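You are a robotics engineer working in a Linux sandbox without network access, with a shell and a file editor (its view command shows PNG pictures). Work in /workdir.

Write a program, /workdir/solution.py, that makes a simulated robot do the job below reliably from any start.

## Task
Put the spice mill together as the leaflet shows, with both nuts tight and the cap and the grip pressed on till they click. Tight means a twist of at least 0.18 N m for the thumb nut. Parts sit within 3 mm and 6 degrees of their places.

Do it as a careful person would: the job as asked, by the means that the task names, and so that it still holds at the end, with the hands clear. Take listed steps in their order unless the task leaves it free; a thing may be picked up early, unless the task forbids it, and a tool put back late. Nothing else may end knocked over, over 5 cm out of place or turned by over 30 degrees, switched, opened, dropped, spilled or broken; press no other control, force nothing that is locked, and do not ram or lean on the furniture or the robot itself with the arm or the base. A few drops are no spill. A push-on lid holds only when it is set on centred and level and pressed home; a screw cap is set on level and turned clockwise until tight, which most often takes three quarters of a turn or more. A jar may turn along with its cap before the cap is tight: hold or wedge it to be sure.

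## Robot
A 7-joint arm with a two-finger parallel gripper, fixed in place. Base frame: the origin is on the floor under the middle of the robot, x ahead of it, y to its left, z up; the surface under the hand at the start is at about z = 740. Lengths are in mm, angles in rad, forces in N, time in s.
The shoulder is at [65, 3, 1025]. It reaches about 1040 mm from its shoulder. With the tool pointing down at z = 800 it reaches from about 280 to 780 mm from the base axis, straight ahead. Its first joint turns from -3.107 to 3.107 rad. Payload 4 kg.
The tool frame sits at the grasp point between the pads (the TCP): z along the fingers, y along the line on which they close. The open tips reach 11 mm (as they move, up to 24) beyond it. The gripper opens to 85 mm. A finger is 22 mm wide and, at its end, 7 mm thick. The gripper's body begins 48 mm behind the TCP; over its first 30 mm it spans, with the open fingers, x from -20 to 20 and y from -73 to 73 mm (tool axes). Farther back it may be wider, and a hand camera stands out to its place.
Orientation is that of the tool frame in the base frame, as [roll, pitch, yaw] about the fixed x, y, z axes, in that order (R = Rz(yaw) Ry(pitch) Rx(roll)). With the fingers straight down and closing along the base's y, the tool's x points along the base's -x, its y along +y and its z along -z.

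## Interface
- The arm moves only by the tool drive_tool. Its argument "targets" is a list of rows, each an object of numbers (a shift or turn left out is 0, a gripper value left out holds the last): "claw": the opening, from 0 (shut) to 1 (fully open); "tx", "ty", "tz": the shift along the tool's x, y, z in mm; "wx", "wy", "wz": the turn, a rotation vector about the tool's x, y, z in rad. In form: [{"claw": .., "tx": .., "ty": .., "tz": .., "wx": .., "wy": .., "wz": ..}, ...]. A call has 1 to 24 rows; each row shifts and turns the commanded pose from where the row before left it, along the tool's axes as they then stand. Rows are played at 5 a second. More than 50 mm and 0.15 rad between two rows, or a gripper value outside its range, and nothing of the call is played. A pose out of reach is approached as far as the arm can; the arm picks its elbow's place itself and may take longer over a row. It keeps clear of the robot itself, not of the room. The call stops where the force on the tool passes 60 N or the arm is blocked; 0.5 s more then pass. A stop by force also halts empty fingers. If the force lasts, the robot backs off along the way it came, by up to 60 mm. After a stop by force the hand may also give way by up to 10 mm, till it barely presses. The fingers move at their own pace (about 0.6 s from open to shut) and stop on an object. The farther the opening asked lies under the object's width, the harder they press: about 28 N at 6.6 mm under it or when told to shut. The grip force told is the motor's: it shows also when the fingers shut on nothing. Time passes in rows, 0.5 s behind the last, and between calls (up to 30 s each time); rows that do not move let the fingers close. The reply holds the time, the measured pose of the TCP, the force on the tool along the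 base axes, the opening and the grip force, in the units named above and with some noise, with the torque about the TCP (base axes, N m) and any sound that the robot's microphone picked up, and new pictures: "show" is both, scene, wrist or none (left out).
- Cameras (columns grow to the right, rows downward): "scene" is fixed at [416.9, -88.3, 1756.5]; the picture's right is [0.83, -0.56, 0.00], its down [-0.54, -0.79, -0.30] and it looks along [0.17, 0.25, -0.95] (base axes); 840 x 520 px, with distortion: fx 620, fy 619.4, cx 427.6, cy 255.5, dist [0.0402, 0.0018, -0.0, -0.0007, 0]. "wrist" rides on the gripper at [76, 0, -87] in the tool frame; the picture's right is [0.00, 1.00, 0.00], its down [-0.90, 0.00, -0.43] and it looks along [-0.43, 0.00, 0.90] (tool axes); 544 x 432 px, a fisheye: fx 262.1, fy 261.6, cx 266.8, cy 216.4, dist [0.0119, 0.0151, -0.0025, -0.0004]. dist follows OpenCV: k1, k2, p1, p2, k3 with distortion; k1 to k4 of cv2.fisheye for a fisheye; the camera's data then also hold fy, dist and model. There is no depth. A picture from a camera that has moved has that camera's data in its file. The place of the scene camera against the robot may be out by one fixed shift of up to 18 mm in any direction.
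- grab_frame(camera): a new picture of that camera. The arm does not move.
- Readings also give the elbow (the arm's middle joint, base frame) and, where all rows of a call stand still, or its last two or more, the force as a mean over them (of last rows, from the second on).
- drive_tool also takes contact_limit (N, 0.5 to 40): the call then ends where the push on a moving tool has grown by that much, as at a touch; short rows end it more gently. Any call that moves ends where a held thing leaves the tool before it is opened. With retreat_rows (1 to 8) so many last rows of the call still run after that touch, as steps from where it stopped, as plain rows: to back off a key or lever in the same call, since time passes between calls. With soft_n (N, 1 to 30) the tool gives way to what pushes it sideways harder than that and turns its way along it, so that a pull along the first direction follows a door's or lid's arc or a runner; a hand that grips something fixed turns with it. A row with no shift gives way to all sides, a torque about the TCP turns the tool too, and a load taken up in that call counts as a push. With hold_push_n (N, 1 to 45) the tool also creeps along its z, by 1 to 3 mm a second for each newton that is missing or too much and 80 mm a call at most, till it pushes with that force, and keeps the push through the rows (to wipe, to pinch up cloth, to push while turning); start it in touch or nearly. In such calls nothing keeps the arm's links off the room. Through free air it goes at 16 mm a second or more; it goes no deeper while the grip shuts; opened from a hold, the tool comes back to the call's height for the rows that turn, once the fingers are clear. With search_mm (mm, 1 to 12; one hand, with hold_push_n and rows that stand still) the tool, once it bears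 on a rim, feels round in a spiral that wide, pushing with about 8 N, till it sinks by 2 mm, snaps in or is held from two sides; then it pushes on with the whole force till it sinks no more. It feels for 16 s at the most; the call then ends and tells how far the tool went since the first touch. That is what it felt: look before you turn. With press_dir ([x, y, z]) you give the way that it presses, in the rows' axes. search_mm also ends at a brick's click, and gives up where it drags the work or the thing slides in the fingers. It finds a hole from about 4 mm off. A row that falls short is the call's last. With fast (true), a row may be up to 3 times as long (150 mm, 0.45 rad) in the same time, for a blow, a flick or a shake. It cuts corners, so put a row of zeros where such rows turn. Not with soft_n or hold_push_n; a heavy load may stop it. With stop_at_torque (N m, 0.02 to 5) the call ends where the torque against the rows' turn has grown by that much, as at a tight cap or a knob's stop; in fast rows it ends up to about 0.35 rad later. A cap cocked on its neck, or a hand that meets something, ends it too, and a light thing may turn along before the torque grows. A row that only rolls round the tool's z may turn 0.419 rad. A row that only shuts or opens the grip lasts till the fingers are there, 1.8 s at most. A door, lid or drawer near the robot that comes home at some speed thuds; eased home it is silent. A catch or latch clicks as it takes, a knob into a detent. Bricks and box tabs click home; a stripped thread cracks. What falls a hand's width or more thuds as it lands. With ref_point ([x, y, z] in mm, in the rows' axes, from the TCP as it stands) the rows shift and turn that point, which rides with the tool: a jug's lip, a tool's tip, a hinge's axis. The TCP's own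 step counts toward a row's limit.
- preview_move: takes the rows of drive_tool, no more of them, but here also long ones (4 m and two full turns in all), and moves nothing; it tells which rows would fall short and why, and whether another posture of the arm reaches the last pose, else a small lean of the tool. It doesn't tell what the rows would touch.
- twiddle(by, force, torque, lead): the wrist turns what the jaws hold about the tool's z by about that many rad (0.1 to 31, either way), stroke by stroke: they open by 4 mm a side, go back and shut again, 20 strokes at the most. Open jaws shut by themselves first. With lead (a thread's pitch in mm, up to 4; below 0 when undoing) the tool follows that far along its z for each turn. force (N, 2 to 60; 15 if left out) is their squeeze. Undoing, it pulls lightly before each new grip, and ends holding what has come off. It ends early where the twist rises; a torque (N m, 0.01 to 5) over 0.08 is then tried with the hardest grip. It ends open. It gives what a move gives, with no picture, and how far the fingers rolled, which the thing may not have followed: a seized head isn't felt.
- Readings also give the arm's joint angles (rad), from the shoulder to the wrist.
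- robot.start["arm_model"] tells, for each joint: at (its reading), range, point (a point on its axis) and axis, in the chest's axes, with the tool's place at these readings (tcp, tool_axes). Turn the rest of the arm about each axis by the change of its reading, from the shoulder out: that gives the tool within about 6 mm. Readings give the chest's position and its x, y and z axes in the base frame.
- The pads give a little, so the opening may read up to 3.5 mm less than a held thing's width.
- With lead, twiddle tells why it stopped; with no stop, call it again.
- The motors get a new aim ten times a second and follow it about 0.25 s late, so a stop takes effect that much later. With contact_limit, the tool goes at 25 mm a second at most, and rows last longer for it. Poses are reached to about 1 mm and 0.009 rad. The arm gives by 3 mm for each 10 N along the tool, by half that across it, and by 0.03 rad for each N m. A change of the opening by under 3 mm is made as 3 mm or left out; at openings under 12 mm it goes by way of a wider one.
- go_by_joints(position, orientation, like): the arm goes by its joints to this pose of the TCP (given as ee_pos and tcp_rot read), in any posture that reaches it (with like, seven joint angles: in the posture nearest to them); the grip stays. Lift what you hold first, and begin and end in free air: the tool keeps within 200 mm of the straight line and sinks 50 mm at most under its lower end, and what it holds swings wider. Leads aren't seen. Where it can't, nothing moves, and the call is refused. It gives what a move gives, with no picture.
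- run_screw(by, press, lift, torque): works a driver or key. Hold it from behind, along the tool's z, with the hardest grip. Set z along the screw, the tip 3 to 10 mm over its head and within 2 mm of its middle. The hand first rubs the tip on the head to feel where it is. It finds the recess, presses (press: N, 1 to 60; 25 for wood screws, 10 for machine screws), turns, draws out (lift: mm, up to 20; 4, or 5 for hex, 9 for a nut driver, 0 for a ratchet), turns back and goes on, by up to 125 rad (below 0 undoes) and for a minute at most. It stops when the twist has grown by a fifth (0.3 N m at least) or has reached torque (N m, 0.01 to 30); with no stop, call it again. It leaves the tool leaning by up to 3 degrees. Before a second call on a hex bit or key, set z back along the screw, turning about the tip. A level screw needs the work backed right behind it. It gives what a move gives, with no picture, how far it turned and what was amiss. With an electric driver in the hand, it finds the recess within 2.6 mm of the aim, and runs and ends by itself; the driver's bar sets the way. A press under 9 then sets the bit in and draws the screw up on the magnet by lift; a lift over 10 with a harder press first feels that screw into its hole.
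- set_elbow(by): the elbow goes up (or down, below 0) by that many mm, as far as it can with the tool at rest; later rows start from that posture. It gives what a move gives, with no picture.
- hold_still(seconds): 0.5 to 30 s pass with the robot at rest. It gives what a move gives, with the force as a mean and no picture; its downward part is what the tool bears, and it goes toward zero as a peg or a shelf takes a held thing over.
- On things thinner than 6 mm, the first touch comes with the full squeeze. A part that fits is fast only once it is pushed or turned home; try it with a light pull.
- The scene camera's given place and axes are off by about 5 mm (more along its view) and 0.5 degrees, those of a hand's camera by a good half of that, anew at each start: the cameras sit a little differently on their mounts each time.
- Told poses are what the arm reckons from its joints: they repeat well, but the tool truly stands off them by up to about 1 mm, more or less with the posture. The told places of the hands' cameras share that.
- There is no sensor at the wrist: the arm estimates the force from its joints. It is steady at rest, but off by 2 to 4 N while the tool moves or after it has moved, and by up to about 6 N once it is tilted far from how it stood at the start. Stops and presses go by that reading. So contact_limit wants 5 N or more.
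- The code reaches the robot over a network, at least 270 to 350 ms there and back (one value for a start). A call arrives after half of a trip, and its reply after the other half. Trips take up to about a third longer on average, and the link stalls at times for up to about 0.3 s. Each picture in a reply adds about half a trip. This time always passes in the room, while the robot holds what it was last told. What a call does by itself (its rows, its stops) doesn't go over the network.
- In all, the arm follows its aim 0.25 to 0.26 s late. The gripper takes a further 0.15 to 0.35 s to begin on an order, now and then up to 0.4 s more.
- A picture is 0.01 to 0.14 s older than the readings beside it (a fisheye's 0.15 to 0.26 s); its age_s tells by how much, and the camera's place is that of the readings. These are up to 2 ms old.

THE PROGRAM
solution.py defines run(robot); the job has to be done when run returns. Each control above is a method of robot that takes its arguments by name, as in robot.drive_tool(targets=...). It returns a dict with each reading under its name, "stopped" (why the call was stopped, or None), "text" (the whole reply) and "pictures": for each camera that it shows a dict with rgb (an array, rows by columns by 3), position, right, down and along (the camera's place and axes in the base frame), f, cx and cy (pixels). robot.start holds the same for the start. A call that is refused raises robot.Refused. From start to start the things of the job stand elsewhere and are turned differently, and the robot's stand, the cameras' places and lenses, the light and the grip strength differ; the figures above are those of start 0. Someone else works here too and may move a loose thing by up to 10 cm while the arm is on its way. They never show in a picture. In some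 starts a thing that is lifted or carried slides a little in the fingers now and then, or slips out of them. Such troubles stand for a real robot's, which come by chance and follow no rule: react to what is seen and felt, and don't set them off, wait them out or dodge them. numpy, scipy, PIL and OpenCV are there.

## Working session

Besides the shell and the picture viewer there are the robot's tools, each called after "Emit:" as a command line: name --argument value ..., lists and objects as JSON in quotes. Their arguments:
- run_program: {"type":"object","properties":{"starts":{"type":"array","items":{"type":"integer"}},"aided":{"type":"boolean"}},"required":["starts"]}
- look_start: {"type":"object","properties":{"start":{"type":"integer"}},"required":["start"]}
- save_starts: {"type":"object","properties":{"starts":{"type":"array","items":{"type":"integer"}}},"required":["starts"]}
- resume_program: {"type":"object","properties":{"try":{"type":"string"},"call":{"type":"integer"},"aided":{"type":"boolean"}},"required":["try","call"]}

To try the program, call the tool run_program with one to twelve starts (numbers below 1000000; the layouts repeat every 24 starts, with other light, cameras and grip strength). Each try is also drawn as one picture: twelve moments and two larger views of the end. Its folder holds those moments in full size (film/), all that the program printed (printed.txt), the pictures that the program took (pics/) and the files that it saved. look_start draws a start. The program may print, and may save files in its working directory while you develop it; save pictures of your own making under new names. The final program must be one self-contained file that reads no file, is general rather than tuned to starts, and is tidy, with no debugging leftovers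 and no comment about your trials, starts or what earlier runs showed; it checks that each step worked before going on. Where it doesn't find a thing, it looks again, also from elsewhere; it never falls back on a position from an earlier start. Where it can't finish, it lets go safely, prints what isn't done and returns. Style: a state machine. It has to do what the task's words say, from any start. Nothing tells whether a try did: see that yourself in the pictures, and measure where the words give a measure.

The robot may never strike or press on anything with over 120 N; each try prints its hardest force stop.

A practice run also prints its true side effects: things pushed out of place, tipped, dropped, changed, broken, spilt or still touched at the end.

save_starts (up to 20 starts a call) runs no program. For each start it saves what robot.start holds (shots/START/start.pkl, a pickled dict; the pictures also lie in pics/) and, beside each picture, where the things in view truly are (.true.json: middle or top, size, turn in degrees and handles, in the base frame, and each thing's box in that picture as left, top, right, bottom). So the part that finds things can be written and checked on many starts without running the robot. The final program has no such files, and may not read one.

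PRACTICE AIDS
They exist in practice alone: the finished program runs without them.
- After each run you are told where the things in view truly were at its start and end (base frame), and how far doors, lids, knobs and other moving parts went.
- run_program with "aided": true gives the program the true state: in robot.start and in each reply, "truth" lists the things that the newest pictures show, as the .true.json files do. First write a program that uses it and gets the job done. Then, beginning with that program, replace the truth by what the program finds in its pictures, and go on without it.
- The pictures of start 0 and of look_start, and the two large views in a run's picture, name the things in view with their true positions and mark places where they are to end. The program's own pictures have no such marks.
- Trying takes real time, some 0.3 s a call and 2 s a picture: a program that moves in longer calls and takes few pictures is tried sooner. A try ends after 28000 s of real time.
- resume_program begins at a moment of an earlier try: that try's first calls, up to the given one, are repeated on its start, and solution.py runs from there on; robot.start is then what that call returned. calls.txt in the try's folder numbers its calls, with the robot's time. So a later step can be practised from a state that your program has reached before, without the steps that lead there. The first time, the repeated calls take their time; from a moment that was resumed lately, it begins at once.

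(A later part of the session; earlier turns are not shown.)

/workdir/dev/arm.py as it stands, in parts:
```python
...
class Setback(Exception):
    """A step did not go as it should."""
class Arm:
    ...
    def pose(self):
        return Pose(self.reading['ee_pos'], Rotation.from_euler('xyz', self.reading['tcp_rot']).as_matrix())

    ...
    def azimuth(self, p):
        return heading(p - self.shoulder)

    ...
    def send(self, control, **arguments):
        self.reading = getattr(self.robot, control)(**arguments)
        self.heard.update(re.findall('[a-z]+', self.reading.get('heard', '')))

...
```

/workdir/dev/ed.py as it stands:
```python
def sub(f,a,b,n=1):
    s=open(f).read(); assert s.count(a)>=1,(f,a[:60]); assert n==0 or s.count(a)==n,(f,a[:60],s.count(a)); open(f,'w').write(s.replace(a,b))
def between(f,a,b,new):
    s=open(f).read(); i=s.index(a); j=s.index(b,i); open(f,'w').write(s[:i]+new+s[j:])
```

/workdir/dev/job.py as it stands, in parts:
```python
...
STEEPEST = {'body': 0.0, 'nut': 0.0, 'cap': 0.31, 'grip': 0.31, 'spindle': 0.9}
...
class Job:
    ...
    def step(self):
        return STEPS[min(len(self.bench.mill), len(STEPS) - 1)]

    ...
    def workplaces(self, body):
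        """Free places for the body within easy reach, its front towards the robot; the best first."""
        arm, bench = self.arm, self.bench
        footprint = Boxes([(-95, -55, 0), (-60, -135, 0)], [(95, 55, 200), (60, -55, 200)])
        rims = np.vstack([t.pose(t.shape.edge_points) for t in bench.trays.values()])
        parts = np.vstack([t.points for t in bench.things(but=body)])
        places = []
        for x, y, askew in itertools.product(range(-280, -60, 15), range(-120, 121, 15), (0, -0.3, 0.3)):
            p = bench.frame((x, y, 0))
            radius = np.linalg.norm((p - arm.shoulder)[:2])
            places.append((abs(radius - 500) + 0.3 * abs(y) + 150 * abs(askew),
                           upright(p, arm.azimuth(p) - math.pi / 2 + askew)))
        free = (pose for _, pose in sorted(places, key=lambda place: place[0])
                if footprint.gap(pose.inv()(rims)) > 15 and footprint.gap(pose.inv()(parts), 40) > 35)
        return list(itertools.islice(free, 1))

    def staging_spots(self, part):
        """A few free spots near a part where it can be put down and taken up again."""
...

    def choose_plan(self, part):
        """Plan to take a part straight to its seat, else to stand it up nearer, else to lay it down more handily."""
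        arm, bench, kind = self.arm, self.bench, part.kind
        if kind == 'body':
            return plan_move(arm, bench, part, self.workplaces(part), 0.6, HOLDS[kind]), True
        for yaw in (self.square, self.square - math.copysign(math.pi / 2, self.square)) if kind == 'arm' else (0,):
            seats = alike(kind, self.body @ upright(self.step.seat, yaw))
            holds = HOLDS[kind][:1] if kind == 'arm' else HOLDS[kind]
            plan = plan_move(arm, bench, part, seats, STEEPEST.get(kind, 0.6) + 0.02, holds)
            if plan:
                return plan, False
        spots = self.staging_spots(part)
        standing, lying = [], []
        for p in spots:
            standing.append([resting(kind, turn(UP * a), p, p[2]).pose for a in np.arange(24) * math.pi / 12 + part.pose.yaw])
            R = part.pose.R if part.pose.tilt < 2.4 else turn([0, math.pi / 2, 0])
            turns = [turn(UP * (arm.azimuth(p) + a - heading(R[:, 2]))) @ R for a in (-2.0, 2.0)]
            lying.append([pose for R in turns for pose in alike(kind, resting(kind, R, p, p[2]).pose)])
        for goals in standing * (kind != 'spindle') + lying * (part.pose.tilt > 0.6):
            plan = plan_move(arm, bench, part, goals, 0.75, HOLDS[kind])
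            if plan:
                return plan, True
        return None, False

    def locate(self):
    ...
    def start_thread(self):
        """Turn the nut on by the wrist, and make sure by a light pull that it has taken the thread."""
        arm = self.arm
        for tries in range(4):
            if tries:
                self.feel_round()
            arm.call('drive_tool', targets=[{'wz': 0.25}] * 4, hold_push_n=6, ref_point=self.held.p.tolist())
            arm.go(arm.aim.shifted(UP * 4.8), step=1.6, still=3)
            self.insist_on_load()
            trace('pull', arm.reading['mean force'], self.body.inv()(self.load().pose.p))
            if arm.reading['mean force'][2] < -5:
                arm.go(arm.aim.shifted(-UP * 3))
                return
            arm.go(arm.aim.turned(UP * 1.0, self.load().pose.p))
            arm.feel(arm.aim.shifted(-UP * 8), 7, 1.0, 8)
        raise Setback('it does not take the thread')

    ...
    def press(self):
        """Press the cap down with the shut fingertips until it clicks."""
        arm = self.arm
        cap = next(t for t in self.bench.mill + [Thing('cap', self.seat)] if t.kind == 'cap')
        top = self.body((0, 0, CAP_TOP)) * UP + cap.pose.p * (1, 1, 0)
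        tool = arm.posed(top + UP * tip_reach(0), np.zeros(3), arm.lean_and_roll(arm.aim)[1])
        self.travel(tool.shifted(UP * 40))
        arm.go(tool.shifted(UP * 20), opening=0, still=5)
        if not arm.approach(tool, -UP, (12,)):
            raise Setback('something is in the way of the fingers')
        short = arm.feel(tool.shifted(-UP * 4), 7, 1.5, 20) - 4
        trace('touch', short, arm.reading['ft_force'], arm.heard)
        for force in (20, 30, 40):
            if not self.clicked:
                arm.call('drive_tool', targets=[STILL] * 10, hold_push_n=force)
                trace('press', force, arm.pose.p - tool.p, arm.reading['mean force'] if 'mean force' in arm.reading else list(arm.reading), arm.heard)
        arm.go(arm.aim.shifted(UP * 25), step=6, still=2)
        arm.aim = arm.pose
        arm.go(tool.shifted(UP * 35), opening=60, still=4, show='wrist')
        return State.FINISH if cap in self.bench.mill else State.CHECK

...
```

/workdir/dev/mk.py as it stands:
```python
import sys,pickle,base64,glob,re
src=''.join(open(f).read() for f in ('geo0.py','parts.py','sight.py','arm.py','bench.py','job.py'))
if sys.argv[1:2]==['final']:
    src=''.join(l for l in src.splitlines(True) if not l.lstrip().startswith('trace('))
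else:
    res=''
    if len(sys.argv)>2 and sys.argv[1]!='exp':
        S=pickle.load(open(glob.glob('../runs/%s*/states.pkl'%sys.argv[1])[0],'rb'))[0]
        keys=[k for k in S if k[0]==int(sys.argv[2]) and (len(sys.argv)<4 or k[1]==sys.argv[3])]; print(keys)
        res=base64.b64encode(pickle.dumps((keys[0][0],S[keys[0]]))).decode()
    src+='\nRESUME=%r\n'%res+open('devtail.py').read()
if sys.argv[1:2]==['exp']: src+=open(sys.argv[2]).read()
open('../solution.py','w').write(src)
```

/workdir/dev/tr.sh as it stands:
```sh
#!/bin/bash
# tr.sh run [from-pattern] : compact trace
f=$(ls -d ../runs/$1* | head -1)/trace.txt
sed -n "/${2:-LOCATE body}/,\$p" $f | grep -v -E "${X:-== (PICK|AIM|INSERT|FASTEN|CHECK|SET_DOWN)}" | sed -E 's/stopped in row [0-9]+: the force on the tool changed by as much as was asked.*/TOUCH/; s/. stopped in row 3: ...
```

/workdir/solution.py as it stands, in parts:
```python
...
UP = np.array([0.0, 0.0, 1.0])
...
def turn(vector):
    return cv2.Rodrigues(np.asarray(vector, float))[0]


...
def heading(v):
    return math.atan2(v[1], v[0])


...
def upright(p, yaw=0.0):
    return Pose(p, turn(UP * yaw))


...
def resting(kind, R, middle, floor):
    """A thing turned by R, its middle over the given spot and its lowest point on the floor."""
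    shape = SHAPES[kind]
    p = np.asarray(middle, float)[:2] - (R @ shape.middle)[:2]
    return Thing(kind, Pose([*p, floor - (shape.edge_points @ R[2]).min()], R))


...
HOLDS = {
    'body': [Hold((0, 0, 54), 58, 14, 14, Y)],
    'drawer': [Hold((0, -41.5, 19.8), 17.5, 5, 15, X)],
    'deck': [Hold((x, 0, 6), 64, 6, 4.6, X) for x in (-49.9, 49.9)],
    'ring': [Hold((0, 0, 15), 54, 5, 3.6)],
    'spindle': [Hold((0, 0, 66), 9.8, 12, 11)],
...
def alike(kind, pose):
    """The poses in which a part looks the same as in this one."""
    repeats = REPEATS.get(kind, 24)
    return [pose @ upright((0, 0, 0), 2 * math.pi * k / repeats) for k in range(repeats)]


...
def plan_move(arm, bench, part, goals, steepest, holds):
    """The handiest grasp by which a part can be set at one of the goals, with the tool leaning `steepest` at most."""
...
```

```bash
cd /workdir/dev && cat > e5.py <<'EOF'
from ed import *
sub('arm.py', "self.reading.get('heard', '')", "self.reading.get('heard') or ''")
sub('job.py', """        if kind == 'body':
            return plan_move(arm, bench, part, self.workplaces(part), 0.6, HOLDS[kind]), True
        for yaw in (self.square, self.square - math.copysign(math.pi / 2, self.square)) if kind == 'arm' else (0,):
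            seats = alike(kind, self.body @ upright(self.step.seat, yaw))
            holds = HOLDS[kind][:1] if kind == 'arm' else HOLDS[kind]
            plan = plan_move(arm, bench, part, seats, STEEPEST.get(kind, 0.6) + 0.02, holds)
            if plan:
                return plan, False
        spots = self.staging_spots(part)
        standing, lying = [], []
        for p in spots:
            standing.append([resting(kind, turn(UP * a), p, p[2]).pose for a in np.arange(24) * math.pi / 12 + part.pose.yaw])
            R = part.pose.R if part.pose.tilt < 2.4 else turn([0, math.pi / 2, 0])
            turns = [turn(UP * (arm.azimuth(p) + a - heading(R[:, 2]))) @ R for a in (-2.0, 2.0)]
            lying.append([pose for R in turns for pose in alike(kind, resting(kind, R, p, p[2]).pose)])
        for goals in standing * (kind != 'spindle') + lying * (part.pose.tilt > 0.6):
            plan = plan_move(arm, bench, part, goals, 0.75, HOLDS[kind])
            if plan:
                return plan, True
        return None, False
""", """        kind = part.kind
        yaws = (self.square, self.square - math.copysign(math.pi / 2, self.square)) if kind == 'arm' else (0,)
        for yaw in yaws * (kind != 'body'):
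            seats = alike(kind, self.body @ upright(self.step.seat, yaw))
            holds = HOLDS[kind][:1] if kind == 'arm' else HOLDS[kind]
            plan = plan_move(self.arm, self.bench, part, seats, STEEPEST.get(kind, 0.6) + 0.02, holds)
            if plan:
                return plan, False
        for goals in self.workplaces(part) if kind == 'body' else self.staging_poses(part):
            plan = plan_move(self.arm, self.bench, part, goals, 0.6 if kind == 'body' else 0.75, HOLDS[kind])
            if plan:
                return plan, True
        raise Setback('there is no way to take it')
""")
sub('job.py', """        arm, bench, kind = self.arm, self.bench, part.kind
        kind = part.kind
""", """        kind = part.kind
""")
sub('job.py', """        free = (pose for _, pose in""", """        free = ([pose] for _, pose in""")
sub('job.py', """        return list(itertools.islice(free, 1))""", """        return itertools.islice(free, 40)""")
sub('job.py', """    def choose_plan(self, part):""", """    def staging_poses(self, part):
        \"\"\"For each free spot the poses in which a part can stand there; then those in which it can lie more handily.\"\"\"
        kind, standing, lying = part.kind, [], []
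        for p in self.staging_spots(part):
            yaws = part.pose.yaw + np.arange(24) * math.pi / 12
            standing.append([resting(kind, turn(UP * yaw), p, p[2]).pose for yaw in yaws])
            R = part.pose.R if part.pose.tilt < 2.4 else turn([0, math.pi / 2, 0])
            turns = [turn(UP * (self.arm.azimuth(p) + a - heading(R[:, 2]))) @ R for a in (-2.0, 2.0)]
            lying.append([pose for R in turns for pose in alike(kind, resting(kind, R, p, p[2]).pose)])
        return standing * (kind != 'spindle') + lying * (part.pose.tilt > 0.6)

    def choose_plan(self, part):""")
sub('job.py', "arm.reading['mean force'] if 'mean force' in arm.reading else list(arm.reading)", "arm.reading['mean force']")
EOF
python e5.py && python mk.py && python -c "import ast;ast.parse(open('../solution.py').read())" && python -m pyflakes ../solution.py 2>&1 | head; sed -n '/def choose_plan/,/def locate/p' job.py
```

```text
python3.13: No module named pyflakes
    def choose_plan(self, part):
        """Plan to take a part straight to its seat, else to stand it up nearer, else to lay it down more handily."""
        kind = part.kind
        yaws = (self.square, self.square - math.copysign(math.pi / 2, self.square)) if kind == 'arm' else (0,)
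        for yaw in yaws * (kind != 'body'):
            seats = alike(kind, self.body @ upright(self.step.seat, yaw))
            holds = HOLDS[kind][:1] if kind == 'arm' else HOLDS[kind]
            plan = plan_move(self.arm, self.bench, part, seats, STEEPEST.get(kind, 0.6) + 0.02, holds)
            if plan:
                return plan, False
        for goals in self.workplaces(part) if kind == 'body' else self.staging_poses(part):
            plan = plan_move(self.arm, self.bench, part, goals, 0.6 if kind == 'body' else 0.75, HOLDS[kind])
            if plan:
                return plan, True
        raise Setback('there is no way to take it')

    def locate(self):
```

Emit:
run_program --starts '[10,11,12,13,14,15,16,17,18,19,20,21]'

```text
start 10: the program ran to its end; ended at 379 s after 87 calls; force stops 0; side effects: none; picture: runs/017_start10/film.png
truly, at the start (base frame, mm): spice mill body middle [681.0, -11.0, 792.0], turned -31.0 degrees; spice catcher middle [651.0, 280.0, 762.0], turned -83.0 degrees; mill deck middle [752.0, 253.0, 756.0], turned -83.0 degrees; grinding ring middle [579.0, 170.0, 755.0], turned -83.0 degrees; grinding spindle middle [665.0, 171.0, 805.0], turned -83.0 degrees; brass hopper middle [744.0, -270.0, 767.0], turned -90.0 degrees; hopper cover middle [654.0, -210.0, 750.0], turned -90.0 degrees; red collar middle [654.0, -290.0, 750.0], turned -90.0 degrees; crank arm middle [562.0, -229.0, 756.0], turned -90.0 degrees; thumb nut middle [561.0, 309.0, 752.0], turned -83.0 degrees; thumb nut middle [569.0, 247.0, 752.0], turned -83.0 degrees; spindle cap middle [654.0, -350.0, 753.0], turned -90.0 degrees; crank grip middle [580.0, -455.0, 753.0], turned -31.0 degrees; tea towel middle [442.0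, -599.0, 764.0], its own corners [[556.0, -615.0, 741.0], [463.0, -570.0, 741.0], [324.0, -645.0, 741.0], [390.0, -558.0, 741.0]], 19% lying open
truly, at the end (base frame, mm): spice mill body middle [562.0, -18.0, 792.0], turned 89.0 degrees; spice catcher middle [619.0, 276.0, 762.0], turned -81.0 degrees; mill deck middle [752.0, 253.0, 756.0], turned -83.0 degrees; grinding ring middle [579.0, 170.0, 755.0], turned -83.0 degrees; grinding spindle middle [665.0, 171.0, 805.0], turned -83.0 degrees; brass hopper middle [744.0, -270.0, 767.0], turned -90.0 degrees; hopper cover middle [654.0, -210.0, 750.0], turned -90.0 degrees; red collar middle [654.0, -290.0, 750.0], turned -90.0 degrees; crank arm middle [562.0, -229.0, 756.0], turned -90.0 degrees; thumb nut middle [561.0, 309.0, 752.0], turned -83.0 degrees; thumb nut middle [569.0, 247.0, 752.0], turned -83.0 degrees; spindle cap middle [654.0, -350.0, 753.0], turned -90.0 degrees; crank grip middle [580.0, -455.0, 753.0], turned -31.0 degrees; teal mill tray middle [661.0, 241.0, 749.0], turned -83.0 degrees; spice mill leaflet middle [927.0, -20.0, 873.0], turned -90.0 degrees
spice catcher: it is not clearly where it was
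spice catcher: it does not go in
spice catcher: there is no way to take it
spice catcher: there is no way to take it
spice catcher: there is no way to take it
spice catcher: there is no way to take it
spice catcher: there is no way to take it
Not done: spice catcher, deck, grinding ring, spindle, hopper, first thumb nut, second thumb nut, hopper cover, red collar, crank arm, spindle cap, crank grip

start 11: the program ran to its end; ended at 935 s after 306 calls; force stops 0; side effects: none; picture: runs/017_start11/film.png
truly, at the start (base frame, mm): spice mill body middle [608.0, -87.0, 792.0], turned -166.0 degrees; spice catcher middle [640.0, 205.0, 762.0], turned -82.0 degrees; mill deck middle [741.0, 179.0, 756.0], turned -82.0 degrees; grinding ring middle [570.0, 93.0, 755.0], turned -82.0 degrees; grinding spindle middle [655.0, 96.0, 805.0], turned -82.0 degrees; brass hopper middle [744.0, -370.0, 767.0], turned -90.0 degrees; hopper cover middle [654.0, -310.0, 750.0], turned -90.0 degrees; red collar middle [654.0, -390.0, 750.0], turned -90.0 degrees; crank arm middle [606.0, -557.0, 751.0], turned -120.0 degrees; thumb nut middle [550.0, 232.0, 752.0], turned -82.0 degrees; thumb nut middle [559.0, 171.0, 752.0], turned -82.0 degrees; spindle cap middle [654.0, -450.0, 753.0], turned -90.0 degrees; crank grip middle [540.0, -419.0, 759.0], turned 2.0 degrees
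truly, at the end (base frame, mm): spice mill body middle [549.0, -102.0, 792.0], turned -101.0 degrees; spice catcher middle [537.0, -100.0, 771.0], turned -101.0 degrees; mill deck middle [549.0, -101.0, 821.0], turned -101.0 degrees; grinding ring middle [548.0, -101.0, 822.0], turned -117.0 degrees; grinding spindle middle [549.0, -102.0, 856.0], turned -112.0 degrees; brass hopper middle [549.0, -102.0, 854.0], turned -101.0 degrees; hopper cover middle [654.0, -310.0, 750.0], turned -90.0 degrees; red collar middle [654.0, -390.0, 750.0], turned -90.0 degrees; crank arm middle [606.0, -557.0, 751.0], turned -120.0 degrees; thumb nut middle [550.0, 232.0, 752.0], turned -82.0 degrees; thumb nut middle [554.0, 174.0, 752.0], turned -90.0 degrees; spindle cap middle [654.0, -450.0, 753.0], turned -90.0 degrees; crank grip middle [540.0, -416.0, 759.0], turned 92.0 degrees; teal mill tray middle [650.0, 166.0, 749.0], turned -82.0 degrees
first thumb nut: it does not take the thread
first thumb nut: it cannot be made out in the fingers
first thumb nut: it does not take the thread
first thumb nut: it does not take the thread
first thumb nut: it does not take the thread
first thumb nut: it does not take the thread
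first thumb nut: it does not take the thread
Not done: first thumb nut, second thumb nut, hopper cover, red collar, crank arm, spindle cap, crank grip

start 12: the simulator could not run this start; take another

start 13: the program ran to its end; ended at 699 s after 203 calls; force stops 1, the hardest at 84 N; side effects: none; picture: runs/017_start13/film.png
truly, at the start (base frame, mm): spice mill body middle [711.0, 75.0, 792.0], turned 127.0 degrees; spice catcher middle [661.0, 374.0, 762.0], turned -94.0 degrees; mill deck middle [754.0, 327.0, 756.0], turned -94.0 degrees; grinding ring middle [568.0, 281.0, 755.0], turned -94.0 degrees; grinding spindle middle [652.0, 265.0, 805.0], turned -94.0 degrees; brass hopper middle [744.0, -170.0, 767.0], turned -90.0 degrees; hopper cover middle [654.0, -110.0, 750.0], turned -90.0 degrees; red collar middle [654.0, -190.0, 750.0], turned -90.0 degrees; crank arm middle [584.0, -147.0, 756.0], turned 103.0 degrees; thumb nut middle [578.0, 420.0, 752.0], turned -94.0 degrees; thumb nut middle [574.0, 359.0, 752.0], turned -94.0 degrees; spindle cap middle [654.0, -250.0, 753.0], turned -90.0 degrees; crank grip middle [582.0, -356.0, 753.0], turned -57.0 degrees; tea towel middle [442.0, -499.0, 764.0], its own corners [[556.0, -515.0, 741.0], [463.0, -470.0, 741.0], [323.0, -545.0, 741.0], [390.0, -458.0, 741.0]], 19% lying open; blue mill tray middle [652.0, -170.0, 746.0], turned -90.0 degrees
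truly, at the end (base frame, mm): spice mill body middle [524.0, 144.0, 798.0], turned -86.0 degrees; spice catcher middle [511.0, 144.0, 778.0], turned -85.0 degrees; mill deck middle [524.0, 142.0, 828.0], turned -86.0 degrees; grinding ring middle [524.0, 142.0, 829.0], turned -125.0 degrees; grinding spindle middle [524.0, 140.0, 862.0], turned -102.0 degrees; brass hopper middle [524.0, 140.0, 861.0], turned -85.0 degrees; hopper cover middle [654.0, -110.0, 750.0], turned -90.0 degrees; red collar middle [654.0, -190.0, 750.0], turned -90.0 degrees; crank arm middle [584.0, -147.0, 756.0], turned 103.0 degrees; thumb nut middle [578.0, 421.0, 752.0], turned -94.0 degrees; thumb nut middle [564.0, 353.0, 752.0], turned -85.0 degrees; spindle cap middle [654.0, -250.0, 753.0], turned -90.0 degrees; crank grip middle [582.0, -356.0, 753.0], turned -57.0 degrees; teal mill tray middle [662.0, 334.0, 749.0], turned -94.0 degrees; spice mill leaflet middle [930.0, 94.0, 873.0], turned -90.0 degrees
first thumb nut: it does not take the thread
first thumb nut: it does not take the thread
first thumb nut: it does not take the thread
first thumb nut: the mill has been moved
first thumb nut: stopped in row 10: the force on the tool passed its limit at 84 N (the readings are from after the stop); the commanded pose is now the measured one
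first thumb nut: it cannot be made out in the fingers
first thumb nut: it cannot be made out in the fingers
Not done: first thumb nut, second thumb nut, hopper cover, red collar, crank arm, spindle cap, crank grip

start 14: the simulator could not run this start; take another

start 15: the simulator could not run this start; take another

start 16: the program ran to its end; ended at 618 s after 192 calls; force stops 2, the hardest at 77 N; side effects: none; picture: runs/017_start16/film.png
truly, at the start (base frame, mm): spice mill body middle [655.0, -89.0, 792.0], turned -90.0 degrees; spice catcher middle [667.0, 222.0, 762.0], turned -94.0 degrees; mill deck middle [761.0, 176.0, 756.0], turned -94.0 degrees; grinding ring middle [575.0, 128.0, 755.0], turned -94.0 degrees; grinding spindle middle [660.0, 113.0, 805.0], turned -94.0 degrees; brass hopper middle [744.0, -320.0, 767.0], turned -90.0 degrees; hopper cover middle [654.0, -260.0, 750.0], turned -90.0 degrees; red collar middle [654.0, -340.0, 750.0], turned -90.0 degrees; crank arm middle [495.0, -322.0, 751.0], turned 76.0 degrees; thumb nut middle [584.0, 268.0, 752.0], turned -94.0 degrees; thumb nut middle [580.0, 206.0, 752.0], turned -94.0 degrees; spindle cap middle [654.0, -400.0, 753.0], turned -90.0 degrees; crank grip middle [641.0, -486.0, 753.0], turned 78.0 degrees; teal mill tray middle [669.0, 182.0, 749.0], turned -94.0 degrees
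truly, at the end (base frame, mm): spice mill body middle [514.0, -30.0, 792.0], turned -86.0 degrees; spice catcher middle [502.0, -30.0, 771.0], turned -86.0 degrees; mill deck middle [514.0, -29.0, 821.0], turned -86.0 degrees; grinding ring middle [514.0, -30.0, 822.0], turned -106.0 degrees; grinding spindle middle [514.0, -29.0, 856.0], turned -74.0 degrees; brass hopper middle [514.0, -30.0, 854.0], turned -86.0 degrees; hopper cover middle [654.0, -260.0, 750.0], turned -90.0 degrees; red collar middle [654.0, -340.0, 750.0], turned -90.0 degrees; crank arm middle [495.0, -322.0, 751.0], turned 76.0 degrees; thumb nut middle [592.0, 287.0, 752.0], turned -95.0 degrees; thumb nut middle [577.0, 205.0, 752.0], turned -97.0 degrees; spindle cap middle [654.0, -400.0, 753.0], turned -90.0 degrees; crank grip middle [641.0, -486.0, 753.0], turned 78.0 degrees; teal mill tray middle [673.0, 199.0, 749.0], turned -96.0 degrees; spice mill leaflet middle [925.0, -58.0, 873.0], turned -89.0 degrees
first thumb nut: it does not take the thread
first thumb nut: the mill cannot be made out
first thumb nut: stopped in row 9: the force on the tool passed its limit at 77 N (the readings are from after the stop); the commanded pose is now the measured one
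first thumb nut: stopped in row 5: the force on the tool passed its limit at 68 N (the readings are from after the stop); the commanded pose is now the measured one
first thumb nut: the mill cannot be made out
first thumb nut: the mill has been moved
first thumb nut: it does not take the thread
Not done: first thumb nut, second thumb nut, hopper cover, red collar, crank arm, spindle cap, crank grip

start 17: the program ran to its end; ended at 693 s after 158 calls; force stops 0; side effects: none; picture: runs/017_start17/film.png
truly, at the start (base frame, mm): spice mill body middle [633.0, 71.0, 792.0], turned -47.0 degrees; spice catcher middle [657.0, 384.0, 762.0], turned -90.0 degrees; mill deck middle [754.0, 345.0, 756.0], turned -90.0 degrees; grinding ring middle [572.0, 283.0, 755.0], turned -90.0 degrees; grinding spindle middle [657.0, 274.0, 805.0], turned -90.0 degrees; brass hopper middle [757.0, -190.0, 767.0], turned -85.0 degrees; hopper cover middle [663.0, -138.0, 750.0], turned -85.0 degrees; red collar middle [669.0, -217.0, 750.0], turned -85.0 degrees; crank arm middle [562.0, -237.0, 756.0], turned -89.0 degrees; thumb nut middle [571.0, 423.0, 752.0], turned -90.0 degrees; thumb nut middle [572.0, 361.0, 752.0], turned -90.0 degrees; spindle cap middle [674.0, -277.0, 753.0], turned -85.0 degrees; crank grip middle [491.0, -243.0, 753.0], turned -89.0 degrees
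truly, at the end (base frame, mm): spice mill body middle [580.0, 73.0, 792.0], turned 101.0 degrees; spice catcher middle [659.0, 383.0, 762.0], turned -88.0 degrees; mill deck middle [754.0, 345.0, 756.0], turned -90.0 degrees; grinding ring middle [572.0, 283.0, 755.0], turned -90.0 degrees; grinding spindle middle [657.0, 274.0, 805.0], turned -90.0 degrees; brass hopper middle [757.0, -190.0, 767.0], turned -85.0 degrees; hopper cover middle [663.0, -138.0, 750.0], turned -85.0 degrees; red collar middle [669.0, -217.0, 750.0], turned -85.0 degrees; crank arm middle [562.0, -237.0, 756.0], turned -89.0 degrees; thumb nut middle [572.0, 361.0, 752.0], turned -90.0 degrees; spindle cap middle [674.0, -277.0, 753.0], turned -85.0 degrees; crank grip middle [491.0, -243.0, 753.0], turned -89.0 degrees; teal mill tray middle [662.0, 344.0, 749.0], turned -90.0 degrees; spice mill leaflet middle [927.0, 80.0, 873.0], turned -90.0 degrees
spice catcher: it does not go in
spice catcher: the mill cannot be made out
spice catcher: the mill has been moved
spice catcher: it does not go in
spice catcher: it does not go in
spice catcher: the mill has been moved
spice catcher: it does not go in
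Not done: spice catcher, deck, grinding ring, spindle, hopper, first thumb nut, second thumb nut, hopper cover, red collar, crank arm, spindle cap, crank grip

start 18: the simulator could not run this start; take another

start 19: the program did not end by itself; ended at 61 s after 10 calls; force stops 0; side effects: none; picture: runs/017_start19/film.png
truly, at the start (base frame, mm): spice mill body middle [534.0, 506.0, 792.0], turned 149.0 degrees; spice catcher middle [289.0, 695.0, 762.0], turned -41.0 degrees; mill deck middle [383.0, 742.0, 756.0], turned -41.0 degrees; grinding ring middle [309.0, 565.0, 755.0], turned -41.0 degrees; grinding spindle middle [372.0, 623.0, 805.0], turned -41.0 degrees; brass hopper middle [752.0, 371.0, 767.0], turned -45.0 degrees; hopper cover middle [646.0, 349.0, 750.0], turned -45.0 degrees; red collar middle [703.0, 293.0, 750.0], turned -45.0 degrees; crank arm middle [772.0, 82.0, 751.0], turned 41.0 degrees; thumb nut middle [203.0, 657.0, 752.0], turned -41.0 degrees; thumb nut middle [250.0, 616.0, 752.0], turned -41.0 degrees; spindle cap middle [745.0, 250.0, 753.0], turned -45.0 degrees; crank grip middle [705.0, 206.0, 759.0], turned 82.0 degrees; blue mill tray middle [687.0, 305.0, 746.0], turned -45.0 degrees
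truly, at the end (base frame, mm): spice mill body middle [534.0, 506.0, 792.0], turned 149.0 degrees; spice catcher middle [289.0, 695.0, 762.0], turned -41.0 degrees; mill deck middle [383.0, 742.0, 756.0], turned -41.0 degrees; grinding ring middle [309.0, 565.0, 755.0], turned -41.0 degrees; grinding spindle middle [372.0, 623.0, 805.0], turned -41.0 degrees; brass hopper middle [752.0, 371.0, 767.0], turned -45.0 degrees; hopper cover middle [646.0, 349.0, 750.0], turned -45.0 degrees; red collar middle [703.0, 293.0, 750.0], turned -45.0 degrees; crank arm middle [772.0, 82.0, 751.0], turned 41.0 degrees; thumb nut middle [203.0, 657.0, 752.0], turned -41.0 degrees; thumb nut middle [250.0, 616.0, 752.0], turned -41.0 degrees; spindle cap middle [745.0, 250.0, 753.0], turned -45.0 degrees; crank grip middle [705.0, 206.0, 759.0], turned 82.0 degrees; spice mill leaflet middle [705.0, 672.0, 873.0], turned -44.0 degrees; teal mill tray middle [322.0, 673.0, 749.0], turned -41.0 degrees; blue mill tray middle [687.0, 305.0, 746.0], turned -45.0 degrees

start 20: the program ran to its end; ended at 1127 s after 351 calls; force stops 0; side effects: none; picture: runs/017_start20/film.png
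truly, at the start (base frame, mm): spice mill body middle [635.0, 14.0, 792.0], turned -5.0 degrees; spice catcher middle [647.0, 345.0, 762.0], turned -83.0 degrees; mill deck middle [748.0, 317.0, 756.0], turned -83.0 degrees; grinding ring middle [575.0, 236.0, 755.0], turned -83.0 degrees; grinding spindle middle [660.0, 236.0, 805.0], turned -83.0 degrees; brass hopper middle [754.0, -241.0, 767.0], turned -88.0 degrees; hopper cover middle [662.0, -184.0, 750.0], turned -88.0 degrees; red collar middle [664.0, -264.0, 750.0], turned -88.0 degrees; crank arm middle [571.0, -206.0, 756.0], turned -88.0 degrees; thumb nut middle [558.0, 375.0, 752.0], turned -83.0 degrees; thumb nut middle [565.0, 313.0, 752.0], turned -83.0 degrees; spindle cap middle [666.0, -324.0, 753.0], turned -88.0 degrees; crank grip middle [482.0, -269.0, 753.0], turned 179.0 degrees
truly, at the end (base frame, mm): spice mill body middle [553.0, 59.0, 792.0], turned -85.0 degrees; spice catcher middle [541.0, 59.0, 771.0], turned -85.0 degrees; mill deck middle [553.0, 59.0, 821.0], turned -85.0 degrees; grinding ring middle [553.0, 60.0, 822.0], turned -102.0 degrees; grinding spindle middle [553.0, 59.0, 856.0], turned -69.0 degrees; brass hopper middle [553.0, 60.0, 854.0], turned -85.0 degrees; hopper cover middle [662.0, -184.0, 750.0], turned -88.0 degrees; red collar middle [664.0, -264.0, 750.0], turned -88.0 degrees; crank arm middle [571.0, -206.0, 756.0], turned -88.0 degrees; thumb nut middle [558.0, 375.0, 752.0], turned -83.0 degrees; thumb nut middle [567.0, 320.0, 752.0], turned -76.0 degrees; spindle cap middle [666.0, -324.0, 753.0], turned -88.0 degrees; crank grip middle [482.0, -269.0, 753.0], turned 179.0 degrees; teal mill tray middle [657.0, 306.0, 749.0], turned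 -83.0 degrees
deck: it is not clearly where it was
first thumb nut: it does not take the thread
first thumb nut: it does not take the thread
first thumb nut: it does not take the thread
first thumb nut: it does not take the thread
first thumb nut: it does not take the thread
first thumb nut: it does not take the thread
first thumb nut: it does not take the thread
Not done: first thumb nut, second thumb nut, hopper cover, red collar, crank arm, spindle cap, crank grip

start 21: the simulator could not run this start; take another
```

```bash
cd /workdir/dev; free -g; ls ../runs/017_start19; cat ../runs/017_start19/printed.txt | tail; cat ../runs/017_start19/trace.txt | cut -c1-200 | tail -20; X='search [a-z]+ (\(|None)|leg ' ./tr.sh 017_start11 "LOCATE first" | head -50
```

```text
               total        used        free      shared  buff/cache   available
Mem:               3           0           3           0           0           3
Swap:              0           0           0
calls.log
calls.txt
film
film.png
pics
printed.txt
solution.py
trace.txt
[0] == ORIENT body t=0 cpu=0
[1] trays (([324.9  675.94 740.05], 0.52), ([698.52 308.38 740.04], 0.43))
[1] == SURVEY body t=9 cpu=1
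[4] search body ([531.42 509.03 791.67], 0.82, 0.00)
[4] search deck ([381.15 744.52 755.62], 0.90, 0.00)
[4] search hopper ([754.55 369.88 766.75], 0.76, 0.00)
[4] search drawer ([289.3  696.41 761.85], 0.67, 0.00)
[4] search ring ([306.67 566.24 754.69], 0.85, 0.00)
[4] search cover ([647.59 348.22 749.71], 0.79, 0.00)
[4] search arm ([772.8   79.76 751.05], 0.86, 0.00)
[4] search spindle ([370.02 625.39 804.6 ], 0.68, 0.00)
[4] search grip ([705.32 205.54 758.62], 0.62, 1.57)
[4] search nut ([201.88 656.99 751.84], 0.90, 0.00)
[4] search nut ([248.96 616.25 751.83], 0.82, 0.00)
[4] search collar ([705.02 290.92 749.44], 0.92, 0.00)
[4] search cap ([745.48 250.56 753.09], 0.76, 0.00)
[4] == CALIBRATE body t=18 cpu=23
[10] mount 6 [ 0.49 -1.01  1.79] [-0.05  3.39  0.29] [533.9  506.51 740.  ] 149.54 0.70
[96] == LOCATE first thumb nut t=285 cpu=89
[97] close [557.25 170.6 751.84] [-0.53 -0.2 0. ] -13.99 0.00 0.72
[97] == PICK first thumb nut t=291 cpu=89
[97] grasp [557.25 170.6 771.04] ([0. 0. 0.], -0.05) 43.30 False ([0. -0. 0.], -0.14)
[101] closed [0.23 0. 0.36] 25.60 23.50 (-1.00, 0.00, 0.00)
[102] == AIM first thumb nut t=303 cpu=90
[103] load [-0.81 0.47 -0.02] [0. -0. 0.] 0.69 (0.67, 0.44, 0.32, 0.13, 0.22, 0.65, 0.64)
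[103] mill [551.23 -103.06 740.18] [1.2 -0.24 -0.03] 0.08 0.62
[103] == INSERT first thumb nut t=308 cpu=90
[108] in -0.81 [-67.71 0.37 100.92] (-0.70, 0.40, 0.20) None
[110] lag [-1.7 0.9 -3.9] [-0. -0. 0.] (-0.70, 0.40, 0.00) 531.75
[110] pull (-0.70, 0.38, 0.02) [-68.09 -0.37 102.01]
[111] lag [-1.51 -0.28 -3.7 ] [-0. -0. 0.] (-0.40, -0.60, 1.00) 530.56
[113] stopped: drive_tooSANK
[113] search [1.5, -3.1, -2.9] SANK [-66.32 2.13 98.1 ]
[115] lag [0. 0. -4.8] [-0. -0. -0.] (-3.20, -2.40, -0.40) 529.13
[115] pull (-3.28, -2.39, -0.17) [-63.72 0.25 97.91]
[116] lag [1.88 2.14 -3. ] [-0. -0. -0.] (0.50, 1.60, -0.10) 529.30
[118] search [0.0, 0.6, 0.0] [-66.64 1.66 98.11]
[120] lag [0. 0. -4.8] [0. 0. -0.] (-2.10, -2.20, -1.10) 531.59
[120] pull (-2.11, -2.25, -1.22) [-64.13 0.37 98.12]
[123] stopped: drive_tooSANK
[123] search [-1.1, -0.3, 0.2] SANK [-66.44 1.68 98.51]
[125] lag [0. 0. -4.7] [-0. -0. 0.] (-1.70, -1.90, -0.60) 526.82
[125] pull (-1.72, -1.86, -0.61) [-63.88 0.39 98.01]
[127] SETBACK it does not take the thread
[127] == RECOVER first thumb nut t=393 cpu=90
[129] == AIM first thumb nut t=397 cpu=90
[130] load [-0.74 -0.14 0. ] [-0. -0. 0.] 0.22 (0.21, 0.03, 0.05, 0.02, 0.02, 0.21, -0.01)
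[130] SETBACK it cannot be made out in the fingers
[130] == RECOVER first thumb nut t=399 cpu=90
[131] == SET_DOWN first thumb nut t=401 cpu=90
[132] load [0.72 -0.05 0.1 ] [-0. 0.13 0. ] 0.25 (0.16, 0.05, 0.04, 0.03, 0.04, 0.17, 0.03)
[134] down 4.66 (-0.20, 0.50, 1.80)
[136] == LOCATE first thumb nut t=416 cpu=91
[136] == EXAMINE first thumb nut t=416 cpu=91
[139] examined 3 [553.29 172.06 752.68] [-5.41 -1.04 0.83] -6.67 1.73 0.65
[139] == PICK first thumb nut t=429 cpu=94
[139] grasp [553.51 171.66 772.08] ([0.02 0.01 0. ], 0.07) 43.30 False ([-0.01 -0.02 0. ], -0.66)
[143] closed [-0.74 -0. -0.48] 24.40 23.70 (-0.60, -0.50, 0.20)
[144] == AIM first thumb nut t=445 cpu=95
[145] load [-0.26 0.34 -0.01] [-0. 0. -0.] 0.63 (0.63, 0.56, 0.45, 0.01, 0.21, 0.61, 0.62)
[145] mill [550.25 -103.83 740.13] [-0.97 -0.77 -0.05] 0.31 0.71
[145] == INSERT first thumb nut t=449 cpu=95
[149] in 1.13 [-68.14 -0.88 102.76] (-1.20, 0.30, 1.90) TOUCH
[151] lag [0.1 0.1 -4.7] [-0. 0. -0.] (-3.20, 1.80, -4.00) 524.59
[151] pull (-2.93, 1.63, -3.77) [-69.02 -0.1 102.57]
[154] stopped: drive_tooSANK
[154] search [-1.0, -0.3, 0.2] SANK [-68.09 -1.24 102.76]
[156] lag [0. -0.1 -4.8] [0. 0. 0.] (1.70, 2.10, -3.10) 517.14
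```

```bash
cd /workdir/dev && for s in 10 17; do X='search [a-z]+ (\(|None)|leg ' ./tr.sh 017_start$s "CALIB" | head -32; done
```

```text
[4] == CALIBRATE body t=17 cpu=76
[10] mount 6 [-0.87 -1.24 4.02] [3.42 -0.63 3.96] [681.64 -10.01 740. ] 149.38 0.66
[10] bench ((teal tray, [662.11 238.87 746.23], 0.42), (blue tray, [655.61 -269.55 746.22], 0.53), (body, [681.64 -10.01 791.65], 0.66), (deck, [753.42 253.35 755.72], 0.90), (hopper, [746.36 -269.18 766.77], 0.71), (drawer, [652.83 280.64 761.68], 0.76), (rin
[10] == LOCATE body t=40 cpu=81
[11] close [681.9 -10.2 791.77] [0.27 -0.19 0.12] 149.45 0.02 0.70
[11] == PICK body t=58 cpu=82
[11] grasp [681.9 -10.19 799.45] ([-0. 0. 0.], -0.52) 76 True ([0. -0. 0.], 1.57)
[15] closed [0.39 0. -0.65] 58.00 21.90 (-0.10, -1.50, 2.00)
[16] lag [-7.1 -0.6 -25.3] [-0. 0.03 -0. ] (0.50, -1.00, -16.90) 631.83
[16] == SET_DOWN body t=72 cpu=82
[17] load [-1.28 0.87 0.8 ] [-0.01 0.05 -0. ] 0.47 (0.31, 0.31, 0.32, 0.24, 0.20, 0.31, 0.19)
[19] down 7.16 (1.20, -0.60, -13.80)
[21] body [559.49 -15.24 740.24] [0.34 -0.61 0.24] 0.75
[21] == LOCATE spice catcher t=91 cpu=84
[22] close [639.23 281.56 761.69] [-13.6 0.92 0.01] -76.89 0.01 0.21
[22] SETBACK it is not clearly where it was
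[22] == RECOVER spice catcher t=96 cpu=84
[24] == LOCATE spice catcher t=100 cpu=84
[24] == SURVEY spice catcher t=100 cpu=84
[25] == LOCATE spice catcher t=103 cpu=87
[25] == EXAMINE spice catcher t=103 cpu=87
[28] examined 3 [622. 278.65 762.45] [-0.66 -0.23 0.75] -80.17 0.26 0.64
[28] == PICK spice catcher t=120 cpu=94
[28] grasp [588.79 272.93 775.77] ([0.02 -0.15 0. ], -0.30) 35.50 False ([-0. -0.15 0. ], 0.00)
[32] closed [0.09 -0. -0.16] 17.60 22.10 (1.30, -4.00, 0.80)
[33] == AIM spice catcher t=141 cpu=94
[35] load [0.38 0.61 -0.06] [-0. 0. -0.] 0.56 (0.55, 0.38, 0.43, 0.28, 0.36, 0.32, 0.45)
[35] mill [559.48 -15.25 740.19] [-0.02 -0.01 -0.05] 0.05 0.48
[35] == INSERT spice catcher t=148 cpu=94
[40] in 50.48 [-0. -53.86 13.53] (1.80, -1.70, -0.50) TOUCH
[41] search [1.7, -1.1, -0.3] [1.88 -52.13 13.66]
[43] in 48.45 [1.98 -51.74 14.29] (0.70, -2.60, -0.20) TOUCH
[4] == CALIBRATE body t=18 cpu=23
[10] mount 6 [-1.01 0.54 7.07] [-4.26 1.82 -2.21] [633.52 72.52 740. ] 133.37 0.68
[10] bench ((teal tray, [662.84 344.67 745.86], 0.56), (blue tray, [667.22 -196.11 746.02], 0.51), (body, [633.52 72.52 791.65], 0.68), (deck, [754.12 345.56 755.58], 0.93), (hopper, [757.71 -188.5 766.79], 0.80), (drawer, [657.38 384.95 761.65], 0.78), (ring,
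[10] == LOCATE body t=61 cpu=36
[12] close [633.09 72.59 791.83] [-0.42 0.08 0.18] 133.38 0.04 0.71
[12] == PICK body t=69 cpu=37
[12] grasp [633.09 72.6 799.51] ([-0. 0. 0.], -0.94) 76 True ([0. 0. 0.], 1.57)
[16] closed [0.69 -0. -0.61] 58.00 43.60 (-1.50, -0.90, 0.00)
[17] == SET_DOWN body t=90 cpu=60
[18] load [1.02 0.27 -0.13] [-0.01 0. 0. ] 0.60 (0.55, 0.35, 0.34, 0.35, 0.27, 0.49, 0.57)
[20] down 6.51 (0.30, -2.10, -15.70)
[22] body [549.81 72.81 740.22] [-0.26 0. 0.22] 0.74
[22] == LOCATE spice catcher t=137 cpu=65
[23] close [657.46 384.83 762.31] [0.08 -0.12 0.65] -89.30 0.02 0.60
[23] == PICK spice catcher t=143 cpu=65
[23] grasp [623.77 384.42 775.77] ([0. -0.15 0. ], -0.59) 35.50 False ([0.02 -0.15 0. ], 0.00)
[27] closed [0.27 -0. 0.07] 17.60 43.40 (-0.10, -1.20, 2.70)
[28] == AIM spice catcher t=156 cpu=65
[30] load [0.97 -0.48 -0.43] [-0. 0.02 0. ] 0.55 (0.49, 0.49, 0.50, 0.35, 0.39, 0.51, 0.53)
[30] mill [549.98 73.14 740.24] [0.17 0.33 0.02] 0.05 0.51
[30] == INSERT spice catcher t=164 cpu=66
[35] in 50.08 [-0.32 -53.2 14.16] (-0.50, -2.00, -0.20) TOUCH
[36] search [1.4, -4.9, 5.4] [5.35 -52.77 19.23]
[39] in 44.27 [6.54 -47.32 20.65] (-0.40, -2.30, -0.70) TOUCH
[40] search [1.2, -1.1, 0.0] [7.32 -46.42 19.95]
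[42] in 41.60 [8.19 -44.81 20.63] (-0.80, -1.20, -0.70) TOUCH
[43] search [1.6, 0.3, 1.8] [9.24 -43.23 21.78]
[46] in 37.92 [10.91 -41.11 23.2 ] (-2.10, -1.70, -1.30) TOUCH
[46] SETBACK it does not go in
[46] == RECOVER spice catcher t=240 cpu=66
[48] == AIM spice catcher t=244 cpu=66
[49] load [-1.19 0.33 6.75] [-0. 0.02 -0. ] 0.41 (0.34, 0.33, 0.30, 0.35, 0.38, 0.29, 0.14)
```

```bash
cd /workdir/dev && cl() { grep -E "^\[($2)\]" ../runs/$1/calls.log | sed -E 's/\| (joint angles|elbow|joints allow|chest position|chest axes|tcp_rot|moment|grip_force)[^|]*//g' | cut -c1-520; }; cl 017_start11 "108|109|110|111|112|113|114|115|149|150|151|152|153"; echo; grep -h EXP ../runs/016_start5/trace.txt | head -12; cl 016_start5 "3[0-9]|4[0-2]" | tail -9
```

```text
[108] drive_tool {} 1 -> time_s: 317.5 | ee_pos: [566.1, -36.4, 867.9] | ft_force: [-0.7, 0.4, 0.2] | opening: 24.0 
[109] drive_tool {'hold_push_n': 6, 'ref_point': [-0.5938818446047094, 0.46821112106610485, 26.787770206154732]} 4 -> time_s: 320.0 | ee_pos: [567.0, -37.5, 868.1] | ft_force: [-1.0, -1.0, 5.4] | opening: 24.0 
[110] drive_tool {} 6 -> time_s: 322.2 | ee_pos: [565.3, -36.6, 869.0] | ft_force: [-0.7, 0.4, 0.0] | mean force: [-0.7, 0.38, 0.02] | opening: 24.0 
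[111] drive_tool {} 8 -> time_s: 324.8 | ee_pos: [565.4, -35.3, 869.2] | ft_force: [-0.4, -0.6, 1.0] | opening: 24.0 
[112] drive_tool {'contact_limit': 7} 9 -> time_s: 327.1 | ee_pos: [565.3, -34.9, 868.0] | ft_force: [-2.3, 0.5, 2.6] | opening: 24.0 | stopped in row 7: the force on the tool changed by as much as was asked; the commanded pose now lies on the row's line, as far along as the tool got
[113] drive_tool {'hold_push_n': 7, 'search_mm': 4, 'press_dir': [-0.004999979163702639, -0.00040734130687845004, 0.9999874170615459]} 3 -> time_s: 337.7 | ee_pos: [567.2, -38.3, 865.1] | ft_force: [1.1, 0.8, 0.2] | mean force: [-1.38, 0.91, 6.62] | opening: 24.0 | the tool went since the first touch: [1.5, -3.1, -2.9] | stopped in row 3: it sank and bears again, or is held from two sides; the commanded pose is now the measured one
[114] drive_tool {'hold_push_n': 6, 'ref_point': [-0.5938818446047094, 0.46821112106610485, 26.787770206154732]} 4 -> time_s: 340.3 | ee_pos: [565.0, -41.1, 864.9] | ft_force: [-4.7, -1.1, 7.0] | opening: 24.0 
[115] drive_tool {} 6 -> time_s: 342.5 | ee_pos: [565.0, -41.1, 864.9] | ft_force: [-3.2, -2.4, -0.4] | mean force: [-3.28, -2.39, -0.17] | opening: 24.0 
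[149] drive_tool {'contact_limit': 7} 6 -> time_s: 457.9 | ee_pos: [563.5, -37.3, 869.1] | ft_force: [-1.2, 0.3, 1.9] | opening: 24.0 | stopped in row 5: the force on the tool changed by as much as was asked; the commanded pose now lies on the row's line, as far along as the tool got
[150] drive_tool {'hold_push_n': 6, 'ref_point': [-1.1761229250324163, 0.34223468647473965, 26.173387514439696]} 4 -> time_s: 460.4 | ee_pos: [563.5, -37.3, 868.8] | ft_force: [-4.6, 1.5, 6.6] | opening: 24.0 
[151] drive_tool {} 6 -> time_s: 462.5 | ee_pos: [563.6, -37.2, 868.9] | ft_force: [-3.2, 1.8, -4.0] | mean force: [-2.93, 1.63, -3.77] | opening: 24.0 
[152] drive_tool {} 8 -> time_s: 465.4 | ee_pos: [565.1, -38.0, 871.1] | ft_force: [-0.1, -0.1, 1.0] | opening: 24.0 
[153] drive_tool {'contact_limit': 7} 9 -> time_s: 467.7 | ee_pos: [563.8, -37.3, 868.9] | ft_force: [-1.6, 0.3, 1.6] | opening: 24.0 | stopped in row 6: the force on the tool changed by as much as was asked; the commanded pose now lies on the row's line, as far along as the tool got

[37] EXP 0 0 0 [-69.3   -0.97 101.2 ] [-69.3   -0.97 101.2 ] rise 4.10 (1.40, 0.10, -1.30) 23.90 None
[44] EXP 0 0 0.70 [-69.4   -0.22 100.7 ] [-68.42  -1.03 100.5 ] rise 2.00 (1.00, -0.20, -13.00) 23.90 None
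[46] EXP undone 4.60 None
[53] EXP 0 0 1.80 [-68.75   0.03 101.21] [-68.58  -2.11 100.81] rise 1.90 (-0.60, 2.10, -12.10) 23.90 None
[55] EXP undone 5.30 None
[61] EXP 0.80 0 1.80 [-68.16   0.16 101.91] [-68.21  -2.01 101.51] rise 1.00 (-0.80, 0.60, -12.10) 23.90 None
[63] EXP undone 5.30 None
[69] EXP -0.80 0 1.80 [-69.39   0.14 102.  ] [-70.17  -1.67 101.51] rise 3.40 (0.00, 1.20, -13.50) 23.90 None
[75] EXP 0 0.80 1.80 [-67.73   0.27 103.3 ] [-68.9    0.71 100.61] rise 6.50 (0.50, 0.60, -1.20) 23.90 None
[82] EXP 0 -0.80 1.80 [-67.63  -0.34 100.5 ] [-68.28  -0.92 100.39] rise 6.50 (0.50, 0.10, -1.20) 23.90 None
[89] EXP 1.60 0 1.80 [-67.01  -0.35 100.4 ] [-67.25  -0.13 100.5 ] rise 5.50 (1.60, 0.80, -1.70) 23.90 None
[96] EXP -1.60 0 1.80 [-69.44   0.19 104.51] [-69.84   0.47 104.4 ] rise 7.00 (1.50, -0.10, -1.00) 23.90 None
[34] drive_tool {'contact_limit': 9.0} 3 -> time_s: 111.9 | ee_pos: [557.4, -44.1, 876.4] | ft_force: [-0.5, 0.9, 0.2] | opening: 23.9 
[35] drive_tool {'contact_limit': 9.0} 3 -> time_s: 113.3 | ee_pos: [558.1, -43.2, 872.7] | ft_force: [0.7, -0.3, 0.8] | opening: 23.9 
[36] drive_tool {'contact_limit': 7} 9 -> time_s: 116.1 | ee_pos: [557.2, -42.1, 868.4] | ft_force: [-0.8, 3.0, -1.1] | opening: 23.9 | stopped in row 9: the force on the tool changed by as much as was asked; the commanded pose now lies on the row's line, as far along as the tool got
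[37] drive_tool {'hold_push_n': 6, 'press_dir': [0, 0, -1]} 2 -> time_s: 117.2 | ee_pos: [558.8, -43.9, 872.5] | ft_force: [1.4, 0.1, -1.3] | mean force: [-0.22, 1.69, -2.14] | opening: 23.9 
[38] drive_tool {} 4 -> time_s: 118.8 | ee_pos: [557.0, -42.6, 882.5] | ft_force: [0.3, -0.9, -2.0] | mean force: [0.34, -0.79, -1.95] | opening: 23.9 
[39] drive_tool {'contact_limit': 9.0} 2 -> time_s: 120.1 | ee_pos: [557.5, -44.2, 877.3] | ft_force: [0.2, -0.7, 0.3] | opening: 23.9 
[40] drive_tool {'contact_limit': 9.0} 3 -> time_s: 121.5 | ee_pos: [558.3, -43.6, 872.1] | ft_force: [-0.2, 0.0, 0.1] | opening: 23.9 
[41] drive_tool {'contact_limit': 7} 8 -> time_s: 123.9 | ee_pos: [557.9, -42.2, 867.9] | ft_force: [-1.6, 2.2, 4.3] | opening: 23.9 
[42] drive_tool {} 1 -> time_s: 125.0 | ee_pos: [557.9, -42.2, 867.9] | ft_force: [-0.7, 2.2, 0.8] | opening: 23.9 
```

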